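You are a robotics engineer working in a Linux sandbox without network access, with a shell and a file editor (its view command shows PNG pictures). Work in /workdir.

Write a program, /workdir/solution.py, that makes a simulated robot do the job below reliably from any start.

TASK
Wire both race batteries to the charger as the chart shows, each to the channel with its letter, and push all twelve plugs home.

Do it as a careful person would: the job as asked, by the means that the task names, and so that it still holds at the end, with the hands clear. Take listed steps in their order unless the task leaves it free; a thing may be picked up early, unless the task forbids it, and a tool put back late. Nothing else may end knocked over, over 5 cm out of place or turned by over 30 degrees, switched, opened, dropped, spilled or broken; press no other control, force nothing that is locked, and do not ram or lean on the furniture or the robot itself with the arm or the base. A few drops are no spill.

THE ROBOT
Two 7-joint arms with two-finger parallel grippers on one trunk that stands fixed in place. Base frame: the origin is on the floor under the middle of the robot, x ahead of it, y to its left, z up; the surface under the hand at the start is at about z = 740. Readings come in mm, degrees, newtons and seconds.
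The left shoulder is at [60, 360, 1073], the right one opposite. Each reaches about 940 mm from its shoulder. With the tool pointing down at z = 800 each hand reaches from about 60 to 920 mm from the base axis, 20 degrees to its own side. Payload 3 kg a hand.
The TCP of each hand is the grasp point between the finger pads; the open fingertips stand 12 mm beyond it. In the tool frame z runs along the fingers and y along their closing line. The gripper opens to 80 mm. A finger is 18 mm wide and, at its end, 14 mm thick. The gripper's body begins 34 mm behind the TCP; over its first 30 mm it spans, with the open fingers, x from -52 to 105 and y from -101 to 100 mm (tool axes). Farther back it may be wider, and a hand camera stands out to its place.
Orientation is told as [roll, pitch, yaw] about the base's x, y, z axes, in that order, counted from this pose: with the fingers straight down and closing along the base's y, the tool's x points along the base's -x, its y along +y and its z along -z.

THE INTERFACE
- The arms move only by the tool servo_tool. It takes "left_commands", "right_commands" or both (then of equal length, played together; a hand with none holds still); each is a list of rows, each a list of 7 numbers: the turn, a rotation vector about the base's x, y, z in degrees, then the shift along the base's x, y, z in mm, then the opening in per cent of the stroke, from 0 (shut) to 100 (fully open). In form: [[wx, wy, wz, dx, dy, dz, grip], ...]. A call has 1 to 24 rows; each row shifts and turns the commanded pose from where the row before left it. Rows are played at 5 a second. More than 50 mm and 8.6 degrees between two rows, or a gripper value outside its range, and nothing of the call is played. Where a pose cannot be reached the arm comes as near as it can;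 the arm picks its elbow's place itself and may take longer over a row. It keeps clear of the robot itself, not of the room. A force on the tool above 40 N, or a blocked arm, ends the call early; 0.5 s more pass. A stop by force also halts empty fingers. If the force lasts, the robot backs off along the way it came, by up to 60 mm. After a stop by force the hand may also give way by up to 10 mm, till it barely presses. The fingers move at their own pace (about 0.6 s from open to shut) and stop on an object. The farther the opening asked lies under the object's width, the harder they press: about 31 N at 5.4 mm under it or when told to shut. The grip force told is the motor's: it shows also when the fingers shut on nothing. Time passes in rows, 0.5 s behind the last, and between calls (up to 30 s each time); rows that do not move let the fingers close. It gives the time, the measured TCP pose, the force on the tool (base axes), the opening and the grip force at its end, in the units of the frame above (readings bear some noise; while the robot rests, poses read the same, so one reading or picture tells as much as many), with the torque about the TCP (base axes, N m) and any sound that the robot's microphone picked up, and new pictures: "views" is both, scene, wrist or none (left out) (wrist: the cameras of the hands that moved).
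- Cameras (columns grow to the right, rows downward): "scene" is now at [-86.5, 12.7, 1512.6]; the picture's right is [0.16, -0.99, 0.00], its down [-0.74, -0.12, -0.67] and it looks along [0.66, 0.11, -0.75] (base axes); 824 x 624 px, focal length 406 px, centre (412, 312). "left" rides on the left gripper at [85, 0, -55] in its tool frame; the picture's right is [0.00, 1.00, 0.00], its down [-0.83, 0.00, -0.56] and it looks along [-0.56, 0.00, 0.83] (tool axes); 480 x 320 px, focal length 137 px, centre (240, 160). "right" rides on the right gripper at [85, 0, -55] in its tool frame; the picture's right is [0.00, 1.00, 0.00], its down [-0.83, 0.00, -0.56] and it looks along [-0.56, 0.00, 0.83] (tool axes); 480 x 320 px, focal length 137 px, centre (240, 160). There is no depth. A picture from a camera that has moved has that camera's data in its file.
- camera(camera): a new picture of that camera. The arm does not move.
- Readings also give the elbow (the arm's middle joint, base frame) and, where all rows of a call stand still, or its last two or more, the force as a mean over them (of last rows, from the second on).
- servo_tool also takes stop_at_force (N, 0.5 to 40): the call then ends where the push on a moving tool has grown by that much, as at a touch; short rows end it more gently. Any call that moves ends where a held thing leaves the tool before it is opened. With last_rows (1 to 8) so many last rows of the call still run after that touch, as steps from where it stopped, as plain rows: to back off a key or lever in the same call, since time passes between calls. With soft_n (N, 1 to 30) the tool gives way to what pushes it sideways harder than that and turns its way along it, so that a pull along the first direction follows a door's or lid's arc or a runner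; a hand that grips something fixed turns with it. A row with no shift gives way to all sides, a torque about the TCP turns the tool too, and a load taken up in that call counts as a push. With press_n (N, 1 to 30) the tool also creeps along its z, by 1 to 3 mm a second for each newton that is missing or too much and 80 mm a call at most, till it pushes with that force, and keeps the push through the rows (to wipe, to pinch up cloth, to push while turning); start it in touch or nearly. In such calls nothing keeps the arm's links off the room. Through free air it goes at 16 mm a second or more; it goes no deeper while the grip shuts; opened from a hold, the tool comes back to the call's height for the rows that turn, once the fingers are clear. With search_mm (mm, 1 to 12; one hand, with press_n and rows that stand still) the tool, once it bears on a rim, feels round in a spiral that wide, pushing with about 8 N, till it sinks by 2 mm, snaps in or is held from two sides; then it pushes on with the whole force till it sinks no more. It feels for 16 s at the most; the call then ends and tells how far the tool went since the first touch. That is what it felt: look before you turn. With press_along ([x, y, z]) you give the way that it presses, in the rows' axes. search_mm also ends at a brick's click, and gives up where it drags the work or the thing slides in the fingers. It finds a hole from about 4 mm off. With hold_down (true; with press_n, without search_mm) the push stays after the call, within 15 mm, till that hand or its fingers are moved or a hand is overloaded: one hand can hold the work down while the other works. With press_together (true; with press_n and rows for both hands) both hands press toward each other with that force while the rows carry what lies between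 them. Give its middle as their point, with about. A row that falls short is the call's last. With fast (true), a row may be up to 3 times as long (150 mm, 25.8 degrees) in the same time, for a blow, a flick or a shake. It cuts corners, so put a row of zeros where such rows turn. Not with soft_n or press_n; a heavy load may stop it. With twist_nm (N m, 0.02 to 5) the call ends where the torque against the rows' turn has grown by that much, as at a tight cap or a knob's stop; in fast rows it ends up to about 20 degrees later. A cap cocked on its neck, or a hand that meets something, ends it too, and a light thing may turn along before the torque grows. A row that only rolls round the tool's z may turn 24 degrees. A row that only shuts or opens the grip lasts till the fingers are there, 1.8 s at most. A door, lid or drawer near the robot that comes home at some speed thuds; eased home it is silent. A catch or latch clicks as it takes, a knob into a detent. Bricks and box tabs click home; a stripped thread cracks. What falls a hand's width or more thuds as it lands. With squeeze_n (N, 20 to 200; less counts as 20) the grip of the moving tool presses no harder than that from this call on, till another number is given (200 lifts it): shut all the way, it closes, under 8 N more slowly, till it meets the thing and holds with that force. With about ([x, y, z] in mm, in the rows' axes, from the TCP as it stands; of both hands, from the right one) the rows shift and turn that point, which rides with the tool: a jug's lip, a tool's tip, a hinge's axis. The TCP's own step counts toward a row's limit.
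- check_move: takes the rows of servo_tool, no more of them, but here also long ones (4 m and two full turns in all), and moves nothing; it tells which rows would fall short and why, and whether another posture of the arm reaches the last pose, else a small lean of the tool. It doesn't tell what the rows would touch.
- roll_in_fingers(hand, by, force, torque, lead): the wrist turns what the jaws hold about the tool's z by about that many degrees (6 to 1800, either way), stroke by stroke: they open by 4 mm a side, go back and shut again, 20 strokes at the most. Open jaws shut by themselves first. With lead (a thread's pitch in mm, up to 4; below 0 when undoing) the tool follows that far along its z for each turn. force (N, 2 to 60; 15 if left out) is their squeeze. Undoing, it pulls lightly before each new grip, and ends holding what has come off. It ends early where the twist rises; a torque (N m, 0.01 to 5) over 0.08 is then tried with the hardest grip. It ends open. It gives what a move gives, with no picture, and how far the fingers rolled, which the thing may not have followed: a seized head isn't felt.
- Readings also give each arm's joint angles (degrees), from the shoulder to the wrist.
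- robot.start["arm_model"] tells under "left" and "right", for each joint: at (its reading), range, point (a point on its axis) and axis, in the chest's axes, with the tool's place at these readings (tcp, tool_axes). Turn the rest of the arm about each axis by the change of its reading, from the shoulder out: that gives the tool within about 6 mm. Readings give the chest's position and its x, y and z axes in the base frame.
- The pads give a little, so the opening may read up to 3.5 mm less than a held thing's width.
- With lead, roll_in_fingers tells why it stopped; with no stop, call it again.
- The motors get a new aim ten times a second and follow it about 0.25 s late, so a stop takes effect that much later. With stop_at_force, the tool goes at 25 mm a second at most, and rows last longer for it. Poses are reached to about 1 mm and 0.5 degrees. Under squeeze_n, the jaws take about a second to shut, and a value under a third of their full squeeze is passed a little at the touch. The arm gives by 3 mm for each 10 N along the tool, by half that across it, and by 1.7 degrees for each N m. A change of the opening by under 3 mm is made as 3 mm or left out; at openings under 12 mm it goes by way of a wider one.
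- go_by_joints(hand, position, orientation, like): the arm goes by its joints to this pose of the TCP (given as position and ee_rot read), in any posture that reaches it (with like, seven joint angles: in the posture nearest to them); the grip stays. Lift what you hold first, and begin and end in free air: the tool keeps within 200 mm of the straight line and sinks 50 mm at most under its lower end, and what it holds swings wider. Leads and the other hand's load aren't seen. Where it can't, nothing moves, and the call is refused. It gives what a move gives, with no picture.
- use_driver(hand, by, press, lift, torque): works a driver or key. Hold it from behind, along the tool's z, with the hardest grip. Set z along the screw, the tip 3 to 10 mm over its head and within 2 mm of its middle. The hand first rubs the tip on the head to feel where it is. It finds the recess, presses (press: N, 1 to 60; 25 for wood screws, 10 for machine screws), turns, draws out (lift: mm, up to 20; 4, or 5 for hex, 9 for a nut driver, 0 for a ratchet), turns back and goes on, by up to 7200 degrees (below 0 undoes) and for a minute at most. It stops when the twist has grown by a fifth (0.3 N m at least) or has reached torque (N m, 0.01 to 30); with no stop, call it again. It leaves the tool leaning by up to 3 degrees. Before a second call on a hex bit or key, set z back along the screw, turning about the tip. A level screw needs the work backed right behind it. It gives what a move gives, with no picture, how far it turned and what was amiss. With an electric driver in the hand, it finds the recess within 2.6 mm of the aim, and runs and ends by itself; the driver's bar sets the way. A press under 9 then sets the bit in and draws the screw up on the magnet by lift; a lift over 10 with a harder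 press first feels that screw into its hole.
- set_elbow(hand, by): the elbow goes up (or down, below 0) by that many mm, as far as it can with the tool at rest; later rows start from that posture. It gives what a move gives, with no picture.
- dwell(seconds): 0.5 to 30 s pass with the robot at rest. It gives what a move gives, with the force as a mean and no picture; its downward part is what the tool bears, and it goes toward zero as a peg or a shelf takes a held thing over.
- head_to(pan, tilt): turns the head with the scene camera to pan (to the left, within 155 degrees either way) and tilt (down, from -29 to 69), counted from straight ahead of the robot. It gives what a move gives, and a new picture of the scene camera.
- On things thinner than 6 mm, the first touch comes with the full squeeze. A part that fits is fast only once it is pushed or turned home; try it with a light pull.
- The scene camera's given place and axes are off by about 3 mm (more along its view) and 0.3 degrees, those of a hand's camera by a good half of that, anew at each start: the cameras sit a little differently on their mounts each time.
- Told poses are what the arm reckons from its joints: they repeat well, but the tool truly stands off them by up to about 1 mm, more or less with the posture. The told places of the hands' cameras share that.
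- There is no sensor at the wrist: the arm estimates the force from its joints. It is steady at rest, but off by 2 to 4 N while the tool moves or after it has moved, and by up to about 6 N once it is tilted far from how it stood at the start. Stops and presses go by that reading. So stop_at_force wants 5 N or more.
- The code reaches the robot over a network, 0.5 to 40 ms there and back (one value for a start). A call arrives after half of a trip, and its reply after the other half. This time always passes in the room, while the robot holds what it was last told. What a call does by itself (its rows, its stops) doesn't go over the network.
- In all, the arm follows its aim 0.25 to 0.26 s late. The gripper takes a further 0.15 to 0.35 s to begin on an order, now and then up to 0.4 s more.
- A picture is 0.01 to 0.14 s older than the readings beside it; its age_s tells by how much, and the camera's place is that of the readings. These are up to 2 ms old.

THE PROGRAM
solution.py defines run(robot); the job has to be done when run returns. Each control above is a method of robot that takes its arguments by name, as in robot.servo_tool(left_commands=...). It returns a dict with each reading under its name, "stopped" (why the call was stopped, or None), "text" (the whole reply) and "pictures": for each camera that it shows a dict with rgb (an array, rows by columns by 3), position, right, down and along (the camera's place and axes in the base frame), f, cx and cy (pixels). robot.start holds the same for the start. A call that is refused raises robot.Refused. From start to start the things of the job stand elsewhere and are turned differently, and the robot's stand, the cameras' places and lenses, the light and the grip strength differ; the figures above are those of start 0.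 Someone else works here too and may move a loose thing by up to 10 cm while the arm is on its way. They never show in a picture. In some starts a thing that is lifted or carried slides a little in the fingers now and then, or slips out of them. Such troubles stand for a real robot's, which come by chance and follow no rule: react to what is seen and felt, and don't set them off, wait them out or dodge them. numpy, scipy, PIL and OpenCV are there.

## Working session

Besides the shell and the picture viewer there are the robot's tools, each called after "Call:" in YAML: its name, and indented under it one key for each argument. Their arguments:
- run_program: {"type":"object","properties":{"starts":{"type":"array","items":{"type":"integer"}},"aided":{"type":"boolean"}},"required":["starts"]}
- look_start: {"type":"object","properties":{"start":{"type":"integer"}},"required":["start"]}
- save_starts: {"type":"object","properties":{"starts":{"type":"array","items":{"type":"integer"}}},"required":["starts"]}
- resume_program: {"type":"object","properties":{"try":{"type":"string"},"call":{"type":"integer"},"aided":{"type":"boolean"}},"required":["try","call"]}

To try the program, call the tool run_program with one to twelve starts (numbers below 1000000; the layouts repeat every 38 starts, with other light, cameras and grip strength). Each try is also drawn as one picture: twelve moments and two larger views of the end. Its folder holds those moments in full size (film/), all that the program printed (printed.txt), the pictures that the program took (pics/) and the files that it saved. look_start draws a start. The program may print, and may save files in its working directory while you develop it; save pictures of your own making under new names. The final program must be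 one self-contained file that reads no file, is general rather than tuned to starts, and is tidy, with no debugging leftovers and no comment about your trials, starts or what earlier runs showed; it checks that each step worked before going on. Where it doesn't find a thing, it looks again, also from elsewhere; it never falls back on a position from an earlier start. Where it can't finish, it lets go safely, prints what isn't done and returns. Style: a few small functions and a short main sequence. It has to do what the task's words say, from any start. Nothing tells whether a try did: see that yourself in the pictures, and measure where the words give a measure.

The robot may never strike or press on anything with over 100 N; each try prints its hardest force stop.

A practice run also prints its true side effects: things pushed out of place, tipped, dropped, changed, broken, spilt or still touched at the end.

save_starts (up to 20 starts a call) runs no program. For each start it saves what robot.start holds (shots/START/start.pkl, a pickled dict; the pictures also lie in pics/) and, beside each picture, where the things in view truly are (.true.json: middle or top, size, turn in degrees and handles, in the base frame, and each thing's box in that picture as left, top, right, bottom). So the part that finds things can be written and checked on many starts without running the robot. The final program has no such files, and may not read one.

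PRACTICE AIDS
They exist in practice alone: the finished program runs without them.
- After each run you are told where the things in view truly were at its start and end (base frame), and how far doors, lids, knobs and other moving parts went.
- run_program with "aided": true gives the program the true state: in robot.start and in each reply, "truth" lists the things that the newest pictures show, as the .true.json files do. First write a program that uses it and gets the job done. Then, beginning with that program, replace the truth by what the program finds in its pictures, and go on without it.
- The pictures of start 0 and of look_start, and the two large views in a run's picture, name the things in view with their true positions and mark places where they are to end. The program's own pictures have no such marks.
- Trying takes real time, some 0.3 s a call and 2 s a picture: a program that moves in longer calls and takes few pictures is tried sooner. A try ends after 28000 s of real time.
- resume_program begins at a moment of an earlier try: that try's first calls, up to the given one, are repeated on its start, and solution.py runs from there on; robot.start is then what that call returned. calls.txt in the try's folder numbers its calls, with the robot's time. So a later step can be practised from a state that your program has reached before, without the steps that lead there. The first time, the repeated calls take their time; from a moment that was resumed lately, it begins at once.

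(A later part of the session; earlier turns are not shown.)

```bash
cd /workdir; wc -l dev/p*.py; cat dev/p1_geo.py dev/p4_hand.py
```

```text
  201 dev/p1_geo.py
  176 dev/p2_view.py
  131 dev/p3_plug.py
  135 dev/p4_hand.py
  155 dev/p5_plan.py
  463 dev/p6_task.py
   22 dev/pitch.py
 1283 total
"""Wire two race batteries to the duo charger and push all twelve plugs home.

Each hand wires the battery on its own side. The charger ends go in first, while the other
hand holds the charger down; then the loose ends are taken with a leaning hand and stood
upright in the battery. Lengths are in mm, angles in degrees and forces in newtons.
A tool pose is (x, y, z, yaw, pitch, roll); pitch turns the tool about the fingers' closing line.
"""
import itertools
from contextlib import contextmanager, suppress
from dataclasses import dataclass, replace

import cv2
import numpy as np
from scipy import ndimage
from scipy.optimize import least_squares, minimize
from scipy.spatial.transform import Rotation

UP = np.array([0.0, 0.0, 1.0])
COLOURS = ("red", "black", "white")

# The things of the job, each in its own frame.
TABLE_HEIGHT, BOARD_THICKNESS = 740.0, 9.0
SOCKET_HEIGHT = {"A": 25.0, "B": 25.0, "charger": 32.0}
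BATTERY_SOCKETS = {"red": 32.0, "white": 0.0, "black": -32.0}
CHANNEL_SOCKETS = {"A": {"red": 92.0, "black": 60.0, "white": 28.0},
                   "B": {"red": -28.0, "black": -60.0, "white": -92.0}}
BATTERY_BOX = ((-24, -52, -25), (24, 88, 0))
TRAY_BOX = ((-30, -58, -25), (30, 94, -17))
CHARGER_BOX = ((0, -113, -32), (105, 113, 25))
CHOCK_BOX = ((-8, -124, -32), (112, 124, -22))
PLUG_BODY, PLUG_HALF_HEIGHT, PLUG_TAIL = 24.0, 5.5, 33.0
NOSE = {"red": 14.0, "black": 14.0, "white": 8.0}
CABLE_REACH = 265.0


class Trouble(Exception):
    """A step did not work."""


class Crowded(Trouble):
    """A plug has to be moved to a clear place before it can be gripped well."""


def named(key):
    """Words for a socket's key, which is (part, letter, colour)."""
    return f"{key[2]} plug of {'channel' if key[0] == 'charger' else 'battery'} {key[1]}"


# ---------------------------------------------------------------- geometry

def turn(yaw, pitch=0.0):
    """Rotation by pitch about y, then by yaw about z."""
    a, b = np.radians(yaw), np.radians(pitch)
    ca, sa, cb, sb = np.cos(a), np.sin(a), np.cos(b), np.sin(b)
    return np.array([[ca * cb, -sa, ca * sb], [sa * cb, ca, sa * sb], [-sb, 0.0, cb]])


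def tool_axes(pose):
    return Rotation.from_euler("ZXY", pose[[3, 5, 4]], degrees=True).as_matrix() * [-1, 1, -1]


def wrap(angle):
    return (angle + 180.0) % 360.0 - 180.0


def shifted(pose, by):
    return np.r_[pose[:3] + by, pose[3:]]


def raised(pose, height):
    return shifted(pose, UP * max(height - pose[2], 0))


def backed(pose, by):
    """A pose drawn back along the fingers."""
    return shifted(pose, -by * tool_axes(pose)[:, 2])


def corners(low, high):
    return np.array(list(itertools.product(*zip(low, high))), float)


@dataclass
class Frame:
    """A place with a heading and a pitch. A plug's has its origin at the shoulder, x to the tip."""
    at: np.ndarray
    yaw: float = 0.0
    pitch: float = 0.0

    @property
    def axes(self):
        return turn(self.yaw, self.pitch)

    def outward(self, points):
        return self.at + np.asarray(points, float) @ self.axes.T

    def inward(self, points):
        return (np.asarray(points, float) - self.at) @ self.axes


@dataclass
class Box:
    frame: Frame
    low: tuple
    high: tuple

    def distance(self, points):
        local = self.frame.inward(points)
        out = np.maximum(np.subtract(self.low, local), local - self.high)
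        return np.linalg.norm(np.maximum(out, 0), axis=-1) + np.minimum(out.max(-1), 0)

    def corners(self):
        return self.frame.outward(corners(self.low, self.high))


def swivelled(plug, yaw, pitch=0.0):
    """A plug turned by these angles about the middle of its body."""
    middle = Frame(plug.outward([-PLUG_BODY / 2, 0, 0]), plug.yaw + yaw, plug.pitch + pitch)
    return replace(middle, at=middle.outward([PLUG_BODY / 2, 0, 0]))


def plug_box(plug, colour):
    return Box(plug, (-PLUG_TAIL, -6, -6), (NOSE[colour], 6, 6))


class Bench:
    """Where the batteries and the charger are, and which plugs are home."""

    def __init__(self, parts, home):
        self.parts, self.home = dict(parts), home

    @property
    def mat(self):
        return self.parts["A"].at[2] - SOCKET_HEIGHT["A"]

    @property
    def safe(self):
        """A height at which a hand clears everything on the board."""
        return self.mat + 125.0

    @property
    def board(self):
        """The middle of the mat, reckoned from the two batteries."""
        a, b = self.parts["A"], self.parts["B"]
        middle = Frame((a.at + b.at) / 2, (a.yaw + b.yaw) / 2)
        return Frame(middle.outward([86, 18, -SOCKET_HEIGHT["A"]]), middle.yaw)

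    def socket(self, part, letter, colour):
        """The frame that a plug has when it is home in this socket."""
        frame = self.parts[part]
        if part == "charger":
            return Frame(frame.outward([0, CHANNEL_SOCKETS[letter][colour], 0]), frame.yaw)
        return Frame(frame.outward([0, BATTERY_SOCKETS[colour], 0]), frame.yaw + 90, 90.0)

    def sockets(self, part):
        return [(part, letter, colour) for letter in "AB" for colour in COLOURS if part in (letter, "charger")]

    def bodies(self):
        charger = self.parts["charger"]
        return ([Box(self.parts[letter], *box) for letter in "AB" for box in (BATTERY_BOX, TRAY_BOX)]
                + [Box(charger, *CHARGER_BOX), Box(charger, *CHOCK_BOX)])

    def seated(self):
        """The plugs that are home, each with the stiff start of its lead."""
        return [Box(self.socket(*key), (-length, -half, -half), (0, half, half))
                for key in self.home for length, half in ((PLUG_TAIL, 6), (PLUG_TAIL + 28, 3))]

    def chart(self):
        return Box(Frame(self.board.outward([178, 0, -BOARD_THICKNESS]), self.board.yaw, 22.0), (0, -280, 0), (150, 280, 330))

    def obstacles(self):
        table = Box(self.board, (-300, -600, -100), (400, 600, -BOARD_THICKNESS))
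        board = Box(self.board, (-156, -400, -100), (156, 400, 0))
        return [table, board, self.chart()] + self.bodies() + self.seated()


def surface(low, high, step=8.0):
    """Points on the faces of a box."""
    lines = [np.linspace(a, b, int(np.ceil((b - a) / step)) + 1) for a, b in zip(low, high)]
    grid = np.stack(np.meshgrid(*lines, indexing="ij"), -1).reshape(-1, 3)
    return grid[np.any((grid == low) | (grid == high), axis=1)]


HAND_BODY = np.vstack([
    surface((-22, -102, -70), (22, 102, -35), 11), surface((-32, -102, -102), (32, 102, -70), 16),
    surface((-52, -35, -102), (-22, 35, -44), 12), surface((-50, -50, -210), (50, 50, -102), 25),
    Frame(np.array([84.5, 0, -55]), 0, -34).outward(surface((-13, -22, -22), (13, 22, 0))),
    surface((40, -8, -105), (90, 8, -85), 16)])
FINGER = np.vstack([surface((-9, 0, -6), (9, 14, 12), 5), surface((-10, 2, -20), (10, 21, -10)),
                    surface((-10, 4, -35), (10, 27, -24))])


def finger_points(gap):
    finger = FINGER + [0, gap / 2, 0]
    return np.vstack([finger, finger * [1, -1, 1]])


def clearance(points, poses, boxes):
    """The least distance between tool points, carried through these poses, and the boxes."""
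    world = np.vstack([pose[:3] + points @ tool_axes(pose).T for pose in poses])
    return min((box.distance(world).min() for box in boxes), default=np.inf)


# ---------------------------------------------------------------- moving a hand

class Hand:
    """One arm: its last readings, the pose that it was last told, and its moves."""

    def __init__(self, robot, side):
        self.robot, self.side = robot, side
        self.sign = 1 if side == "left" else -1
        self.mount = np.zeros(6)
        self.clicked = False
        self.posture = list(robot.start[f"{side}_joint angles"])
        self.read(robot.start)
        self.grip, self.aim = 100.0, np.zeros(6)
        self.resync()

    def read(self, reply):
        self.at = np.array(reply[f"{self.side}_position"], float)
        self.axes = Rotation.from_euler("xyz", reply[f"{self.side}_ee_rot"], degrees=True).as_matrix() * [-1, 1, -1]
        self.gap = reply[f"{self.side}_finger_gap"]
        self.force = np.array(reply[f"{self.side}_wrist_force"], float)
        self.clicked |= "snap" in str(reply.get("heard"))
        self.clock = reply["clock"]  #dbg
        if reply.get("heard") not in (None, "snap") or (reply.get("stopped") and "as much as was asked" not in reply["stopped"]): note("  !", self.side, reply["clock"], "heard", reply.get("heard"), str(reply.get("stopped"))[11:85], self.at, self.force)  #dbg

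    def resync(self):
        """Take the measured pose as the one that the next rows start from."""
        yaw, roll, pitch = Rotation.from_matrix(self.axes * [-1, 1, -1]).as_euler("ZXY", degrees=True)
        self.aim = np.r_[self.at, self.aim[3] + wrap(yaw - self.aim[3]), pitch, roll]

    def wound(self, pose):
        """The same pose, with its yaw counted within the wrist's range."""
        middle = -60.0 * self.sign
        return np.r_[pose[:3], middle + wrap(pose[3] - middle), pose[4:]]

    def steps(self, path, pace, swing=7.0):
        poses = []
        for start, end in zip([self.aim, *path], path):
            change = end - start
            count = int(np.ceil(max(np.linalg.norm(change[:3]) / pace, np.linalg.norm(change[3:]) / swing, 0.1)))
            poses += [start + change * k / count for k in range(1, count + 1)]
        return poses

    def commands(self, poses):
        rows, at, axes = [], self.aim[:3], tool_axes(self.aim)
        for pose in poses:
            turned = Rotation.from_matrix(tool_axes(pose) @ axes.T).as_rotvec(degrees=True)
            rows.append(np.r_[turned, pose[:3] - at, self.grip].tolist())
            at, axes = pose[:3], tool_axes(pose)
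        return {f"{self.side}_commands": rows}

    def reaches(self, *path):
        reply = self.robot.check_move(**self.commands(self.steps(path, 400.0, 70.0)[:24]))
        if "every row is in reach" not in reply["text"]: note("   unreachable", reply["text"][:110])  #dbg
        return "every row is in reach" in reply["text"]

    def play(self, poses, **options):
        """Go through these poses, one to a row. Returns whether nothing stopped the hand."""
        for first in range(0, len(poses), 24):
            part = poses[first:first + 24]
            reply = self.robot.servo_tool(**self.commands(part), **options)
            self.read(reply)
            self.aim = part[-1]
            off = np.degrees(Rotation.from_matrix(self.axes @ tool_axes(self.aim).T).magnitude())
            if reply["stopped"] or np.linalg.norm(self.at - self.aim[:3]) > 14 or off > 5:
                if not reply["stopped"]: note("   short", self.aim, self.at, round(off, 1))  #dbg
                self.resync()
                return False
        return True

    def move(self, *path, pace=40.0):
        if not self.play(self.steps(path, pace, swing=min(7.0, 0.45 * pace))):
            raise Trouble(f"the {self.side} hand was stopped on its way")

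    def settle(self, pose):
        """Go to a pose and take out what the arm misses it by."""
        self.move(pose, pace=20.0)
        if np.linalg.norm(pose[:3] - self.at) > 0.4:
            self.move(shifted(self.aim, pose[:3] - self.at))

    def feel(self, shift, force, pace=3.0):
        """Shift the tool slowly till it meets this force. Returns whether it went the whole way."""
        return self.play(self.steps([shifted(self.aim, shift)], pace), stop_at_force=force)

    def lean(self, *shifts, helper=None):
        """Shift the aim against what stops the tool. A helper keeps its own push only if it gets rows too."""
        poses = [shifted(self.aim, shift) for shift in shifts]
        reply = self.robot.servo_tool(**self.commands(poses), **(helper.commands([helper.aim] * len(poses)) if helper else {}))
        self.read(reply)
        if helper: helper.force = np.array(reply[f"{helper.side}_wrist_force"])  #dbg
        self.aim = poses[-1]
        if reply["stopped"]:
            self.resync()
        return not reply["stopped"]

    def relax(self):
        self.lean(self.at - self.aim[:3])

    def waggle(self, direction, helper):
        """Circle a little about a direction of pushing, to work a thing past the rim of its hole."""
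        across = np.linalg.svd([direction])[2][1:]
        self.lean(*[0.7 * turn(angle)[:2, 0] @ across for angle in range(0, 720, 60)], np.zeros(3), helper=helper)

    def jaws(self, gap):
        self.grip = gap / 0.8
        self.play([self.aim])

    def look(self):
        self.play([self.aim])
        return View(self.robot.camera(camera=self.side)["pictures"][self.side], self)

    def rise(self, height):
        """Go up to a height in free air. Where a lead catches the hand, slip out of it sideways."""
        for heading in (90, 180, -90, 0):
            if self.aim[2] > height - 1 or self.feel(UP * (height - self.aim[2]), 9.0, pace=5.0):
                return self.resync()
            note("   caught", self.clock, self.at, self.force)  #dbg
            self.feel(-12 * UP, 9.0, pace=5.0)
            self.feel(45 * turn(heading * self.sign)[:, 0], 9.0, pace=5.0)
        raise Trouble(f"the {self.side} hand is caught")

    def travel(self, pose, height, pace=40.0):
        """Go to a pose by way of a safe height."""
        self.move(*self.route(self.aim, pose, height), pace=pace)

    def unwind(self, pose):
        """Go to an upright pose by the joints, in a posture like the first."""
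        self.read(self.robot.go_by_joints(hand=self.side, position=pose[:3].tolist(), orientation=[0.0, 0.0, float(pose[3])], like=self.posture))
        self.aim = pose
        self.resync()

    @staticmethod
    def route(start, end, height):
        return [raised(start, height), raised(end, height), end]
```

```bash
cd /workdir; cat dev/p5_plan.py
```

```text
# ---------------------------------------------------------------- choosing grasps

RELEASE_GAP = 19.0
RAISED = 14.0  # a plug whose axis is higher above the mat than this lies on something


@dataclass(frozen=True)
class Grasp:
    """How the fingers take a plug.

    They lean toward its tip, and with flip the camera is at the tip's end. Where room is short,
    they are rolled about the plug's axis, skewed about the upright or set farther back.
    """
    lean: float
    flip: bool = False
    roll: float = 0.0
    skew: float = 0.0
    back: float = 0.0

    @property
    def gap(self):
        return (24.0 if abs(self.back) < 10 else 16.0) + abs(self.skew) / 4

    def pose(self, plug):
        plug = swivelled(plug, self.skew)
        sin, cos, tilt = np.sin(np.radians(self.lean)), np.cos(np.radians(self.lean)), np.tan(np.radians(self.roll))
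        height = 12 * cos + 9 * abs(sin) + (self.gap / 2 + 14) * abs(tilt) + 1.0 - PLUG_HALF_HEIGHT
        at = plug.outward([-3.5 - self.back - 12 * max(sin, 0) - 9 * cos, -height * tilt, height])
        if self.flip:
            return np.r_[at, plug.yaw + 180, self.lean - plug.pitch, -self.roll]
        return np.r_[at, plug.yaw, plug.pitch - self.lean, self.roll]

    def pick(self, hand, plug):
        return hand.wound(self.pose(plug))

    def put(self, hand, goal):
        """The pose that gives the gripped plug, which the fingers have squared, this frame."""
        pose = replace(self, skew=0).pose(goal)
        return pose if goal.pitch > 45 else hand.wound(pose)


@dataclass
class Plan:
    """A grasp and the frame that it brings the plug to: home in its socket or, as a detour, on a better place of the mat."""
    grasp: Grasp
    goal: Frame
    detour: bool = False


CHARGER_GRASPS = [Grasp(0), Grasp(15), Grasp(0, True)]
BATTERY_GRASPS = [Grasp(20), Grasp(25), Grasp(15), Grasp(30, back=3)]
DETOUR_GRASPS = [Grasp(*choice) for choice in itertools.product((0, 15, 30, -15), (False, True), (0, -8, 8), (0, -15, 15, -30, 30))
                 if not (choice[2] and abs(choice[3]) > 15)]


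def room(poses, gap, obstacles, clutter=()):
    """How much room the hand has to spare in these poses; below zero it is too tight."""
    if clearance(finger_points(gap), poses, [*obstacles, *clutter]) < 0.3:
        return -1.0
    return min(clearance(HAND_BODY, poses, obstacles) - 3.0, clearance(HAND_BODY, poses, clutter) + 3.0, 6.0)


def room_to_pick(hand, bench, grasp, plug, clutter):
    pick = grasp.pick(hand, plug)
    return room([pick], grasp.gap, bench.obstacles(), clutter) if -203 < hand.sign * pick[3] < 100 else -1.0


def seat_frame(hand, bench, key, side):
    """The frame of a held plug that is home. At a battery, the hand lies this many degrees from straight ahead of it."""
    socket = bench.socket(*key)
    return socket if key[0] == "charger" else Frame(socket.at, socket.yaw - 90 + hand.sign * side, 87.0)


def can_seat(hand, bench, grasp, goal):
    """Whether the hand has room and reach to bring a plug home to this frame, and to let it go there."""
    near = shifted(grasp.put(hand, goal), -3.0 * goal.axes[:, 0])
    start = np.r_[bench.board.outward([-20, 200 * hand.sign, 0])[:2], bench.safe, 0, 0, 0]
    return (room([near, backed(near, 12)], RELEASE_GAP, bench.obstacles()) >= 0
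            and hand.reaches(start, *hand.route(start, near, bench.safe)))


def choose_seat(hand, bench, key, facing):
    """A frame for a plug that is home, from the side nearest to facing that will do, and the grasps that can put it there."""
    sides = [90] if key[0] == "charger" or key[2] == "white" else sorted(range(75, 181, 15), key=lambda side: abs(side - facing))
    for side in sides:
        goal = seat_frame(hand, bench, key, side)
        grasps = [grasp for grasp in (CHARGER_GRASPS if key[0] == "charger" else BATTERY_GRASPS) if can_seat(hand, bench, grasp, goal)]
        if grasps:
            return goal, grasps
    raise Trouble("the hand has no room at the socket")


def free_places(hand, bench, key, plug, clutter):
    """Clear places on the mat that a plug could be brought to, the nearest first.

    A lead that hangs from the charger curves round the battery's end, and turns its loose plug away from there.
    """
    board, solids = bench.board, bench.bodies() + clutter
    bend = board.outward([-100, hand.sign * (105 + 0.55 * abs(CHANNEL_SOCKETS[key[1]][key[2]])), 0])
    tether, line = bench.socket("charger", *key[1:]).at, np.linspace([-50, 0, 0], [20, 0, 0], 8)
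    spots = [board.outward([x, hand.sign * y, PLUG_HALF_HEIGHT]) for x in range(-100, 131, 10) for y in range(170, 301, 10)]
    for spot in sorted(spots, key=lambda spot: np.linalg.norm(spot - plug.at)):
        place = Frame(spot, plug.yaw if key[0] == "charger" else np.degrees(np.arctan2(*(spot - bend)[1::-1])))
        if (np.linalg.norm(spot - plug.at) > 20 and (key[0] == "charger" or np.linalg.norm(spot - tether) < CABLE_REACH)
                and min(box.distance(place.outward(line)).min() for box in solids) > 12):
            yield place


def direct_grasps(hand, bench, seating, plug, clutter):
    """Grasps that can take a plug straight to its socket, the squarest and roomiest first."""
    grasps = [replace(grasp, skew=skew) for grasp in seating for skew in (0, -5, 5, -10, 10, -15, 15, -20, 20)]
    rated = [(abs(grasp.skew) / 10 + 3 * grasp.flip + grasp.back / 3 - min(spare, 4) / 2, grasp) for grasp in grasps
             if (spare := room_to_pick(hand, bench, grasp, plug, clutter)) >= 1]
    return [grasp for _, grasp in sorted(rated, key=lambda pair: pair[0])[:12]]


def detour_grasps(hand, bench, plug, clutter):
    """Grasps that will do to move a plug, the best first: by its body or, where that is hemmed in, by its lead or its nose."""
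    for back in (0, 24, -22, 45):
        grasps = [replace(grasp, back=back) for grasp in DETOUR_GRASPS]
        rated = [(abs(grasp.roll) / 4 + grasp.skew ** 2 / 100 + abs(grasp.lean - 5) / 20 + 3 * grasp.flip - min(spare, 3), grasp)
                 for grasp in grasps if (spare := room_to_pick(hand, bench, grasp, plug, clutter)) >= 0]
        for _, grasp in sorted(rated, key=lambda pair: pair[0])[:16]:
            if hand.reaches(*hand.route(hand.aim, grasp.pick(hand, plug), bench.safe)):
                yield grasp


def detours(hand, bench, key, seating, plug, clutter):
    """Ways to bring a plug to a place from which it can be taken to its socket, even if it turns a little there.

    Where the wrist cannot turn it all the way, it is turned part of the way.
    """
    def handy(place):
        return all(any(room_to_pick(hand, bench, grasp, swivelled(place, turned + skew), clutter) >= 3
                       for skew in (0, -10, 10) for grasp in seating) for turned in (-6, 6))

    grasps = list(itertools.islice(detour_grasps(hand, bench, plug, clutter), 3))
    places = list(itertools.islice(filter(handy, free_places(hand, bench, key, plug, clutter)), 2 if grasps else 0))
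    for share, place, grasp in itertools.product((1, 0.5, 0), places, grasps):
        place = swivelled(place, (1 - share) * wrap(plug.yaw - place.yaw))
        if room_to_pick(hand, bench, replace(grasp, skew=0), place, clutter) >= 0:
            yield Plan(grasp, place, detour=True)


def choose_plan(hand, bench, key, plug, clutter, facing, direct):
    """The first plan whose poses the arm can reach."""
    goal, seating = choose_seat(hand, bench, key, facing)
    straight = direct_grasps(hand, bench, seating, plug, clutter) if direct and plug.at[2] < bench.mat + RAISED else []
    for plan in itertools.chain([Plan(grasp, goal) for grasp in straight], detours(hand, bench, key, seating, plug, clutter)):
        pick = plan.grasp.pick(hand, plug)
        if hand.reaches(*hand.route(hand.aim, pick, bench.safe), *hand.route(pick, plan.grasp.put(hand, plan.goal), bench.safe)):
            return plan
    raise Trouble("the plug lies where it cannot be gripped")
```

```bash
cd /workdir; cat dev/p6_task.py
```

```text
# ---------------------------------------------------------------- looking

SURVEY = [(-60, 10, 95, 0, 0), (-50, 40, 75, 60, 0), (-40, 55, 65, 0, -20), (-25, 75, 60, 0, 0), (-50, 95, 75, -70, 0)]
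OUTLOOKS = [(0, 170, 125, -90, 20), (-50, 150, 125, 0, 20), (10, 270, 125, -90, 20), (40, 200, 125, 0, 10),
            (-25, 60, 125, 0, 0), (-130, 150, 125, -60, 25)]


def board_pose(hand, bench, x, y, z, yaw, pitch):
    """A pose given for the left hand in the board's frame, mirrored for the right."""
    return np.r_[bench.board.outward([x, hand.sign * y, z]), bench.board.yaw + hand.sign * yaw, pitch, 0]


def park(hand):
    pose = np.array([520.0, 430.0 * hand.sign, TABLE_HEIGHT + 220, -30.0 * hand.sign, 0, 0])
    try:
        hand.travel(pose, TABLE_HEIGHT + 170)
    except Trouble:
        hand.unwind(pose)


def find_bench(robot, home):
    for pan, tilt in ((0, 45), (20, 45), (-20, 45), (0, 35), (0, 58)):
        view = View(robot.head_to(pan=pan, tilt=tilt)["pictures"]["scene"])
        batteries = spot_batteries(view, TABLE_HEIGHT + BOARD_THICKNESS)
        if batteries:
            bench = Bench(batteries, home)
            bench.parts["charger"] = Frame(bench.board.outward([33, 0, SOCKET_HEIGHT["charger"]]), bench.board.yaw)
            return bench
    raise Trouble("the batteries are not to be seen")


def survey(hand, bench):
    """Measure the batteries and the charger with this hand's camera, and the camera's place on the hand."""
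    hand.grip, views = 100.0, []
    groups = [[part] for part in bench.parts]
    for pose in SURVEY:
        hand.travel(board_pose(hand, bench, *pose), 0 if views else bench.safe)
        views.append(hand.look())
        if len(views) == 1:
            for part in bench.parts:
                search_part(bench, part, views[0], 32 if part == "charger" else 20)
    fit_parts(bench, groups, views, hand.mount, reach=8.0)
    seen = fit_parts(bench, groups, views, hand.mount, reach=4.0)
    note("survey", hand.clock, seen, hand.mount.round(2), {k: (v.at.round(1).tolist(), round(v.yaw, 1)) for k, v in bench.parts.items()})  #dbg
    if min(seen) < 2:
        raise Trouble("the sockets are not plainly seen")


def follow_board(hand, bench, key):
    """Look at the sockets again, as pushes may have shifted the board or a battery in its tray, or a plug may have come out."""
    hand.grip = 100.0
    y = hand.sign * bench.board.inward(bench.socket(*key).at)[1]
    hand.travel(board_pose(hand, bench, -25, y, 125, 0, 0), bench.safe)
    view, before, was = hand.look(), dict(bench.parts), bench.socket(*key).at
    for reach in (6.0, 16.0):
        (seen,) = fit_parts(bench, [list(before)], [view], reach=reach)
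        if seen > 1:
            break
    if key[0] != "charger":
        fit_parts(bench, [[key[0]]], [view], reach=4.0)
    note("follow", hand.clock, seen, (bench.socket(*key).at - was).round(1), round(bench.parts[key[0]].yaw - before[key[0]].yaw, 1))  #dbg
    if np.linalg.norm(bench.socket(*key).at - was) < 0.8:
        bench.parts = before
    for done in [done for done in bench.home if done[1] == key[1]]:
        if socket_match(view, bench.socket(*done), done[0], done[2], 2.0)[0].max() > 0.78:
            print(f"{named(done)} has come out again")
            bench.home.remove(done)
    show(view, {}, hand)  #dbg


def locate(hand, bench, key):
    """A loose plug of this socket's colour, the view that shows it, and boxes round the other loose plugs."""
    colour = key[2]
    hand.grip = 100.0
    for outlook in OUTLOOKS:
        hand.travel(board_pose(hand, bench, *outlook), bench.safe)
        view = hand.look()
        centre = bench.board.outward([-20, hand.sign * 160, 0])
        loose = {name: find_plugs(view, bench, name, centre, 240) for name in COLOURS}
        show(view, loose, hand)  #dbg
        count = sum((part, *key[1:]) not in bench.home for part in (key[1], "charger"))
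        plugs = [plug for _, plug in sorted(loose[colour], key=lambda found: -found[0])][:count]
        if len(plugs) == 2 and hand.sign * plugs[0].inward(plugs[1].at)[1] < 0:
            plugs.reverse()
        if plugs:
            return plugs[0], view, [plug_box(plug, name) for name in COLOURS for _, plug in loose[name] if plug is not plugs[0]]
    raise Trouble(f"no loose {colour} plug is to be seen")


# ---------------------------------------------------------------- gripping plugs

CARRY_PACE = 10.0  # mm a row: the lead drags round the battery's corner, and must do so gently


def check_held(hand, least=8.5, most=12.8):
    if not least < hand.gap < most:
        raise Trouble(f"the fingers do not hold the plug squarely (gap {hand.gap} mm)")


def straddle(hand, bench, colour, plug, view, grasp):
    """Look at a plug again from close by and set the open fingers astride it. Returns where it lies."""
    hand.grip = 55.0
    hand.travel(shifted(replace(grasp, lean=0, roll=0).pick(hand, plug), 62 * UP), bench.safe)
    close = hand.look()
    seen, scores = fit_plug([view, close], bench, colour, plug)
    show(close, {colour: [(scores[1], seen)]}, hand)  #dbg
    turned = wrap(plug.yaw - seen.yaw)
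    if scores[1] < 0.35 or abs(turned) > 20:
        raise Trouble("the plug is not where it was seen")
    plug = swivelled(seen, np.clip(turned, -4, 4) if grasp.skew else 0, -seen.pitch)
    plug.at[2] = max(bench.mat + PLUG_HALF_HEIGHT, plug.at[2] - 9)
    pick = grasp.pick(hand, plug)
    hand.grip = grasp.gap / 0.8
    hand.move(raised(pick, hand.aim[2]))
    hand.settle(shifted(pick, 14 * UP))
    hand.feel(-14 * UP, 8.0, pace=3.0)
    return replace(plug, pitch=min(seen.pitch, 15.0) if seen.pitch > 3.5 else 0.0)


def lay_down(hand, bench, pose):
    """Set what the fingers hold on the mat, with the tool in this pose."""
    hand.travel(shifted(pose, 10 * UP), bench.mat + (45 if hand.aim[2] < bench.mat + 30 else 90), pace=CARRY_PACE)
    hand.feel(-10 * UP, 6.0, pace=3.0)


def grip(hand, plug, grasp):
    """Close on the plug between the fingers; one that lay askew gets a second squeeze to lie flat.

    A plug whose lead holds its tail up keeps that slant. Returns the grasp as it has turned out,
    and by how much the tool misses that, in its own axes.
    """
    if hand.at[2] > grasp.pose(replace(plug, pitch=0))[2] + 1.8:
        raise Crowded("a finger has come down on something")
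    hand.jaws(0)
    if grasp.skew or hand.gap > 11.5:
        hand.jaws(hand.gap + 4)
        hand.jaws(0)
    check_held(hand)
    grasp = replace(grasp, lean=grasp.lean + plug.pitch)
    miss = (hand.at - grasp.pose(plug)[:3]) @ hand.axes * [1, 0, 1]
    note("   gripped", hand.clock, hand.gap, miss.round(1), round(plug.pitch))  #dbg
    return grasp, miss


# ---------------------------------------------------------------- seating plugs

PECKS = [(0, 0), (2.2, 0), (-2.2, 0), (1.1, 1.9), (-1.1, -1.9), (-1.1, 1.9), (1.1, -1.9), (4.4, 0), (-4.4, 0)]


def stand_by(helper, bench, key):
    """Wait over the charger's top, as near to this socket as leaves room for the other hand."""
    charger = bench.parts["charger"]
    y = np.clip(CHANNEL_SOCKETS[key[1]][key[2]] + 128 * helper.sign, -100, 100)
    helper.grip = 0.0
    helper.travel(np.r_[charger.outward([40, y, CHARGER_BOX[1][2] + 24]), charger.yaw - 90 * helper.sign, -45, 0], bench.safe + 20)


@contextmanager
def held_down(helper):
    """While this lasts, the waiting hand bears on the charger and draws it back against the push."""
    if helper is None:
        yield
        return
    rest = helper.force
    try:
        if helper.feel(-16 * UP, 5.0, pace=1.5):
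            raise Trouble("the charger's top was not felt")
        for depth in (8, 2, 2, 2, 2):
            if not helper.lean(-depth * UP) or (helper.force - rest) @ UP > 22:
                break
        helper.lean([-3.0, 0, 0])
        note("   hold", helper.clock, helper.force - rest)  #dbg
        yield
    finally:
        helper.relax()
        helper.move(shifted(helper.aim, 12 * UP))


class Push:
    """The way of a held plug into its socket. A depth is that of its tip below the socket's face."""

    def __init__(self, hand, helper, axis, nose, seat):
        self.hand, self.helper, self.axis, self.nose = hand, helper, axis, nose
        self.face = seat[:3] - nose * axis
        hand.resync()
        hand.lean(2 * axis, helper=helper)
        self.rest, hand.clicked = hand.force, False

    @property
    def depth(self):
        return (self.hand.at - self.face) @ self.axis

    @property
    def force(self):
        return (self.rest - self.hand.force) @ self.axis

    def go(self, depth, through, rows=1):
        """Aim at a depth on the line that runs through this point."""
        aim = through + (depth - (through - self.face) @ self.axis) * self.axis
        self.hand.lean(*[aim - self.hand.aim[:3]] * rows, helper=self.helper)

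    def press(self, force):
        """Push on in steps that give way sideways, till the plug clicks or meets this force. Returns the depth of its first touch."""
        hand, touch = self.hand, np.inf
        for _ in range(24):
            if self.force > 5:
                touch = min(touch, self.depth)
            if hand.clicked or self.force > force or np.linalg.norm(hand.force) > 34 or self.depth > self.nose + 6:
                break
            side = hand.force - self.rest + self.force * self.axis
            step = np.interp(self.force, (4, 6, 16, 24), (2.0, 1.5, 1.5, 0.9)) * self.axis
            if not hand.lean(step + 0.12 * side * max(1 - 3 / (np.linalg.norm(side) + 0.1), 0), helper=self.helper):
                break
            note("     step", (hand.at - self.face - self.nose * self.axis).round(1), (hand.force - self.rest).round(1), self.helper.force if self.helper else "")  #dbg
        return touch

    def find_hole(self):
        """Try the tip at spots round the place of the socket till it sinks in. Returns how deep it went easily, or None."""
        across, clear = self.hand.axes[:, 1], self.depth
        for swing, side in PECKS:
            self.go(clear, self.face + swing * np.cross(across, self.axis) + side * across)
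            touch = self.press(9.0)
            if not self.hand.clicked and self.depth < 4.0:
                self.hand.waggle(self.axis, self.helper)
                self.press(9.0)
            easy = self.depth
            self.press(23.0)
            note("   peck", self.hand.clock, (swing, side), "touch %.1f easy %.1f depth %.1f force %.0f" % (touch, easy, self.depth, self.force))  #dbg
            if self.hand.clicked or self.depth > np.clip(easy + 1.5, 2.0, 5.0):
                return easy
            clear = min(touch, 1.0) - 4.0
            self.go(clear, self.hand.aim[:3])
        return None

    def take_anew(self, depth):
        """Let a plug that stands in its socket straighten itself, and grip it again as if it were this deep."""
        note("   regrip", self.hand.clock, round(self.depth, 1), round(self.force))  #dbg
        line = self.hand.at
        for gap, at, rows in ((0, self.depth, 1), (16, self.depth, 4), (16, depth, 1), (0, depth, 5)):
            self.hand.grip = gap / 0.8
            self.go(at, line, rows)

    def bottom(self):
        """Push a plug that has clicked right to the bottom, once as it is held and once gripped anew."""
        self.hand.clicked = False
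        was = self.depth  #dbg
        self.press(22.0)
        note("   bottom", round(was, 1), round(self.depth, 1), round(self.force))  #dbg
        self.take_anew(min(self.depth, self.nose) - 1)
        was = self.depth  #dbg
        self.press(24.0)
        note("   bottom", round(was, 1), round(self.depth, 1), round(self.force), self.hand.clicked)  #dbg


def push_home(hand, helper, bench, key, seat):
    """Push the held plug into its socket. Returns whether it clicked; if it did not, it is drawn out again.

    One that sticks in a battery is let go instead, as a pull would lift the battery from its tray.
    """
    axis, nose = bench.socket(*key).axes[:, 0], NOSE[key[2]]
    with held_down(helper):
        push = Push(hand, helper, axis, nose, seat)
        easy = push.find_hole()
        sticks = easy is not None and push.force > 8 and (helper is None or push.depth > 0.6 * nose)
        for _ in range(3 if sticks else 0):
            if not hand.clicked and hand.gap > 8.5:
                push.take_anew(easy - 2)
                push.press(31.0)
        note("   pushed", hand.clock, hand.clicked, (hand.at - seat[:3]).round(1), hand.gap)  #dbg
        clicked = hand.clicked
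        if clicked:
            push.bottom()
        hand.relax()
    if not clicked:
        spy(hand, None, seat)  #dbg
        if sticks and helper is None:
            let_go(hand, bench)
            raise Trouble("the plug sticks before it is home")
        hand.move(shifted(hand.aim, -(max(push.depth, 0) + 8) * axis), pace=3.0)
    return clicked


def level(hand, bench, seat):
    """Press the held plug on the charger's top, so that it lies level in the fingers again."""
    above = shifted(seat, 42 * bench.parts["charger"].axes[:, 0] + (CHARGER_BOX[1][2] + 24) * UP)
    hand.travel(above, above[2], pace=CARRY_PACE)
    hand.feel(-20 * UP, 14.0, pace=1.5)
    hand.lean(-4 * UP)
    note("   levelled", hand.clock, hand.at - above[:3], hand.force)  #dbg
    hand.relax()
    hand.move(above, pace=CARRY_PACE)


def approach(bench, key, seat):
    """The pose from which a plug comes down to its socket."""
    return shifted(seat, 45 * UP - (NOSE[key[2]] + 12) * bench.socket(*key).axes[:, 0])


def carry(hand, bench, key, over):
    """Lift the held plug and bring it toward its socket by a way on which its lead does not hook round a battery.

    The lead of an inner charger socket has to cross the battery, so it goes high and turns last, to come down on top.
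    """
    lifted = raised(hand.aim, bench.mat + 85)
    if key[0] != "charger":
        hand.move(lifted, pace=25.0)
    elif abs(CHANNEL_SOCKETS[key[1]][key[2]]) < 45:
        high = raised(over, bench.mat + 150)
        hand.move(raised(lifted, high[2]), pace=25.0)
        hand.move(np.r_[high[:3], lifted[3:]], high, pace=15.0)
    else:
        ahead = max(bench.board.inward(lifted[:3])[0] + 30, 0)
        hand.move(lifted, shifted(lifted, -ahead * bench.board.axes[:, 0]), pace=25.0)


def insert(hand, helper, bench, key, seat):
    """Bring the held plug down to its socket and push it home. Returns whether it clicked."""
    axis = bench.socket(*key).axes[:, 0]
    before = shifted(seat, -(NOSE[key[2]] + 8) * axis)
    hand.move(approach(bench, key, seat), pace=CARRY_PACE)
    check_held(hand)
    hand.move(shifted(before, -4 * axis), pace=CARRY_PACE)
    hand.settle(before)
    check_held(hand)
    spy(hand, key, seat)  #dbg
    return push_home(hand, helper, bench, key, seat)


def let_go(hand, bench):
    hand.jaws(RELEASE_GAP)
    hand.feel(-(25 if abs(hand.aim[4]) < 30 else 60) * hand.axes[:, 2], 9.0, pace=5.0)
    hand.rise(bench.safe)


def deliver(hand, helper, bench, key, goal, grasp, miss):
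    """Take the gripped plug to its socket and put it home, with a second try in another way where there is one."""
    poses = [grasp.put(hand, goal)]
    if key[0] != "charger" and key[2] == "white" and hand.gap < 10.5:  # it lay on its narrow side
        turned = seat_frame(hand, bench, key, 180)
        poses = [grasp.put(hand, turned)] * can_seat(hand, bench, grasp, turned) + poses
    seats = [shifted(pose, tool_axes(pose) @ miss) for pose in poses]
    carry(hand, bench, key, approach(bench, key, seats[0]))
    if any(insert(hand, helper, bench, key, seat) for seat in seats):
        return
    if key[0] == "charger":
        level(hand, bench, seats[0])
        if insert(hand, helper, bench, key, shifted(poses[0], -0.7 * UP)):
            return
    raise Trouble("the plug did not click home")


def try_plug(hand, helper, bench, key, facing, direct):
    """Find a plug, grip it and put it home, or else on a better place; if it does not go home, lay it down again."""
    plug, view, clutter = locate(hand, bench, key)
    plan = choose_plan(hand, bench, key, plug, clutter, facing, direct)
    note("plan", key, tuple(plan.grasp.__dict__.values()), bench.board.inward(plan.goal.at).round(), round(plan.goal.yaw), plan.detour)  #dbg
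    plug = straddle(hand, bench, key[2], plug, view, plan.grasp)
    if plan.detour:
        hand.jaws(0)
        check_held(hand, 0.8, 24.0)
        lay_down(hand, bench, plan.grasp.put(hand, plan.goal))
        return
    grasp, miss = grip(hand, plug, plan.grasp)
    back = hand.aim
    try:
        deliver(hand, helper, bench, key, plan.goal, grasp, miss)
    except Trouble:
        if key[0] == "charger":  # the lead has been drawn round, and would kink on the way back
            aside = Frame(bench.board.outward([20, 255 * hand.sign, PLUG_HALF_HEIGHT]), bench.board.yaw + 30 * hand.sign)
            back = plan.grasp.put(hand, next(free_places(hand, bench, key, aside, clutter), aside))
        if hand.grip == 0 and hand.gap > 1.5:
            lay_down(hand, bench, back)
        raise
    bench.home.add(key)
    let_go(hand, bench)


def connect(hand, helper, bench, key):
    """Put one plug home, trying anew with a fresh look after each trouble."""
    shaken, direct = bool(bench.home), True
    for facing in (90, 90, 90, 90, 90, 135, 180):
        try:
            if shaken:
                follow_board(hand, bench, key)
            if helper:
                stand_by(helper, bench, key)
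            try_plug(hand, helper, bench, key, facing, direct)
            shaken, direct = False, True
        except Trouble as trouble:
            print(f"{named(key)}: {trouble}")
            shaken, direct = True, not isinstance(trouble, Crowded)
        if key in bench.home:
            break
        hand.jaws(26)
        hand.rise(bench.safe)
    if helper:
        park(helper)


# ---------------------------------------------------------------- the job

ORDER = {"A": ("black", "white", "red"), "B": ("red", "white", "black")}  # from the inner socket of each battery outward


def measure(robot, hands, home):
    """For each side, the bench as that side's hand finds it."""
    benches = {}
    for letter in "BA" * 3:
        if letter not in OPT.get("sides", "AB"): continue  #dbg
        if letter not in benches:
            try:
                bench = find_bench(robot, home)
                STATE["bench"] = bench  #dbg
                survey(hands[letter], bench)
                benches[letter] = bench
            except Trouble as trouble:
                print(f"side {letter}: {trouble}")
            park(hands[letter])
    return benches


def wire(hand, helper, bench, letter):
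    """Wire one battery, lead by lead, as far as that is not done yet."""
    STATE["bench"] = bench  #dbg
    for colour in ORDER[letter]:
        at_charger, at_battery = ("charger", letter, colour), (letter, letter, colour)
        if at_charger not in bench.home:
            connect(hand, helper, bench, at_charger)
        if at_charger in bench.home and at_battery not in bench.home:
            connect(hand, None, bench, at_battery)
    follow_board(hand, bench, (letter, letter, "white"))


def withdraw(hand):
    """Let go of whatever is held, and take the hand out of the way."""
    with suppress(Trouble, hand.robot.Refused):
        hand.resync()
        hand.jaws(26)
        hand.rise(TABLE_HEIGHT + 135)
        park(hand)


def missing(home, letter):
    return [key for key in itertools.product(("charger", letter), letter, COLOURS) if key not in home]


def run(robot):
    hands, home = {"A": Hand(robot, "left"), "B": Hand(robot, "right")}, set()
    for hand in hands.values():
        park(hand)
    benches = measure(robot, hands, home)
    for letter, other in ("AB", "BA") * 2:
        if letter in benches and missing(home, letter):
            try:
                wire(hands[letter], hands[other], benches[letter], letter)
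            except (Trouble, robot.Refused) as trouble:
                print(f"side {letter}: {trouble}")
                withdraw(hands[other])
            withdraw(hands[letter])
    left = [named(key) for letter in "AB" for key in missing(home, letter)]
    print("not home: " + "; ".join(left) if left else "all twelve plugs are home")
```

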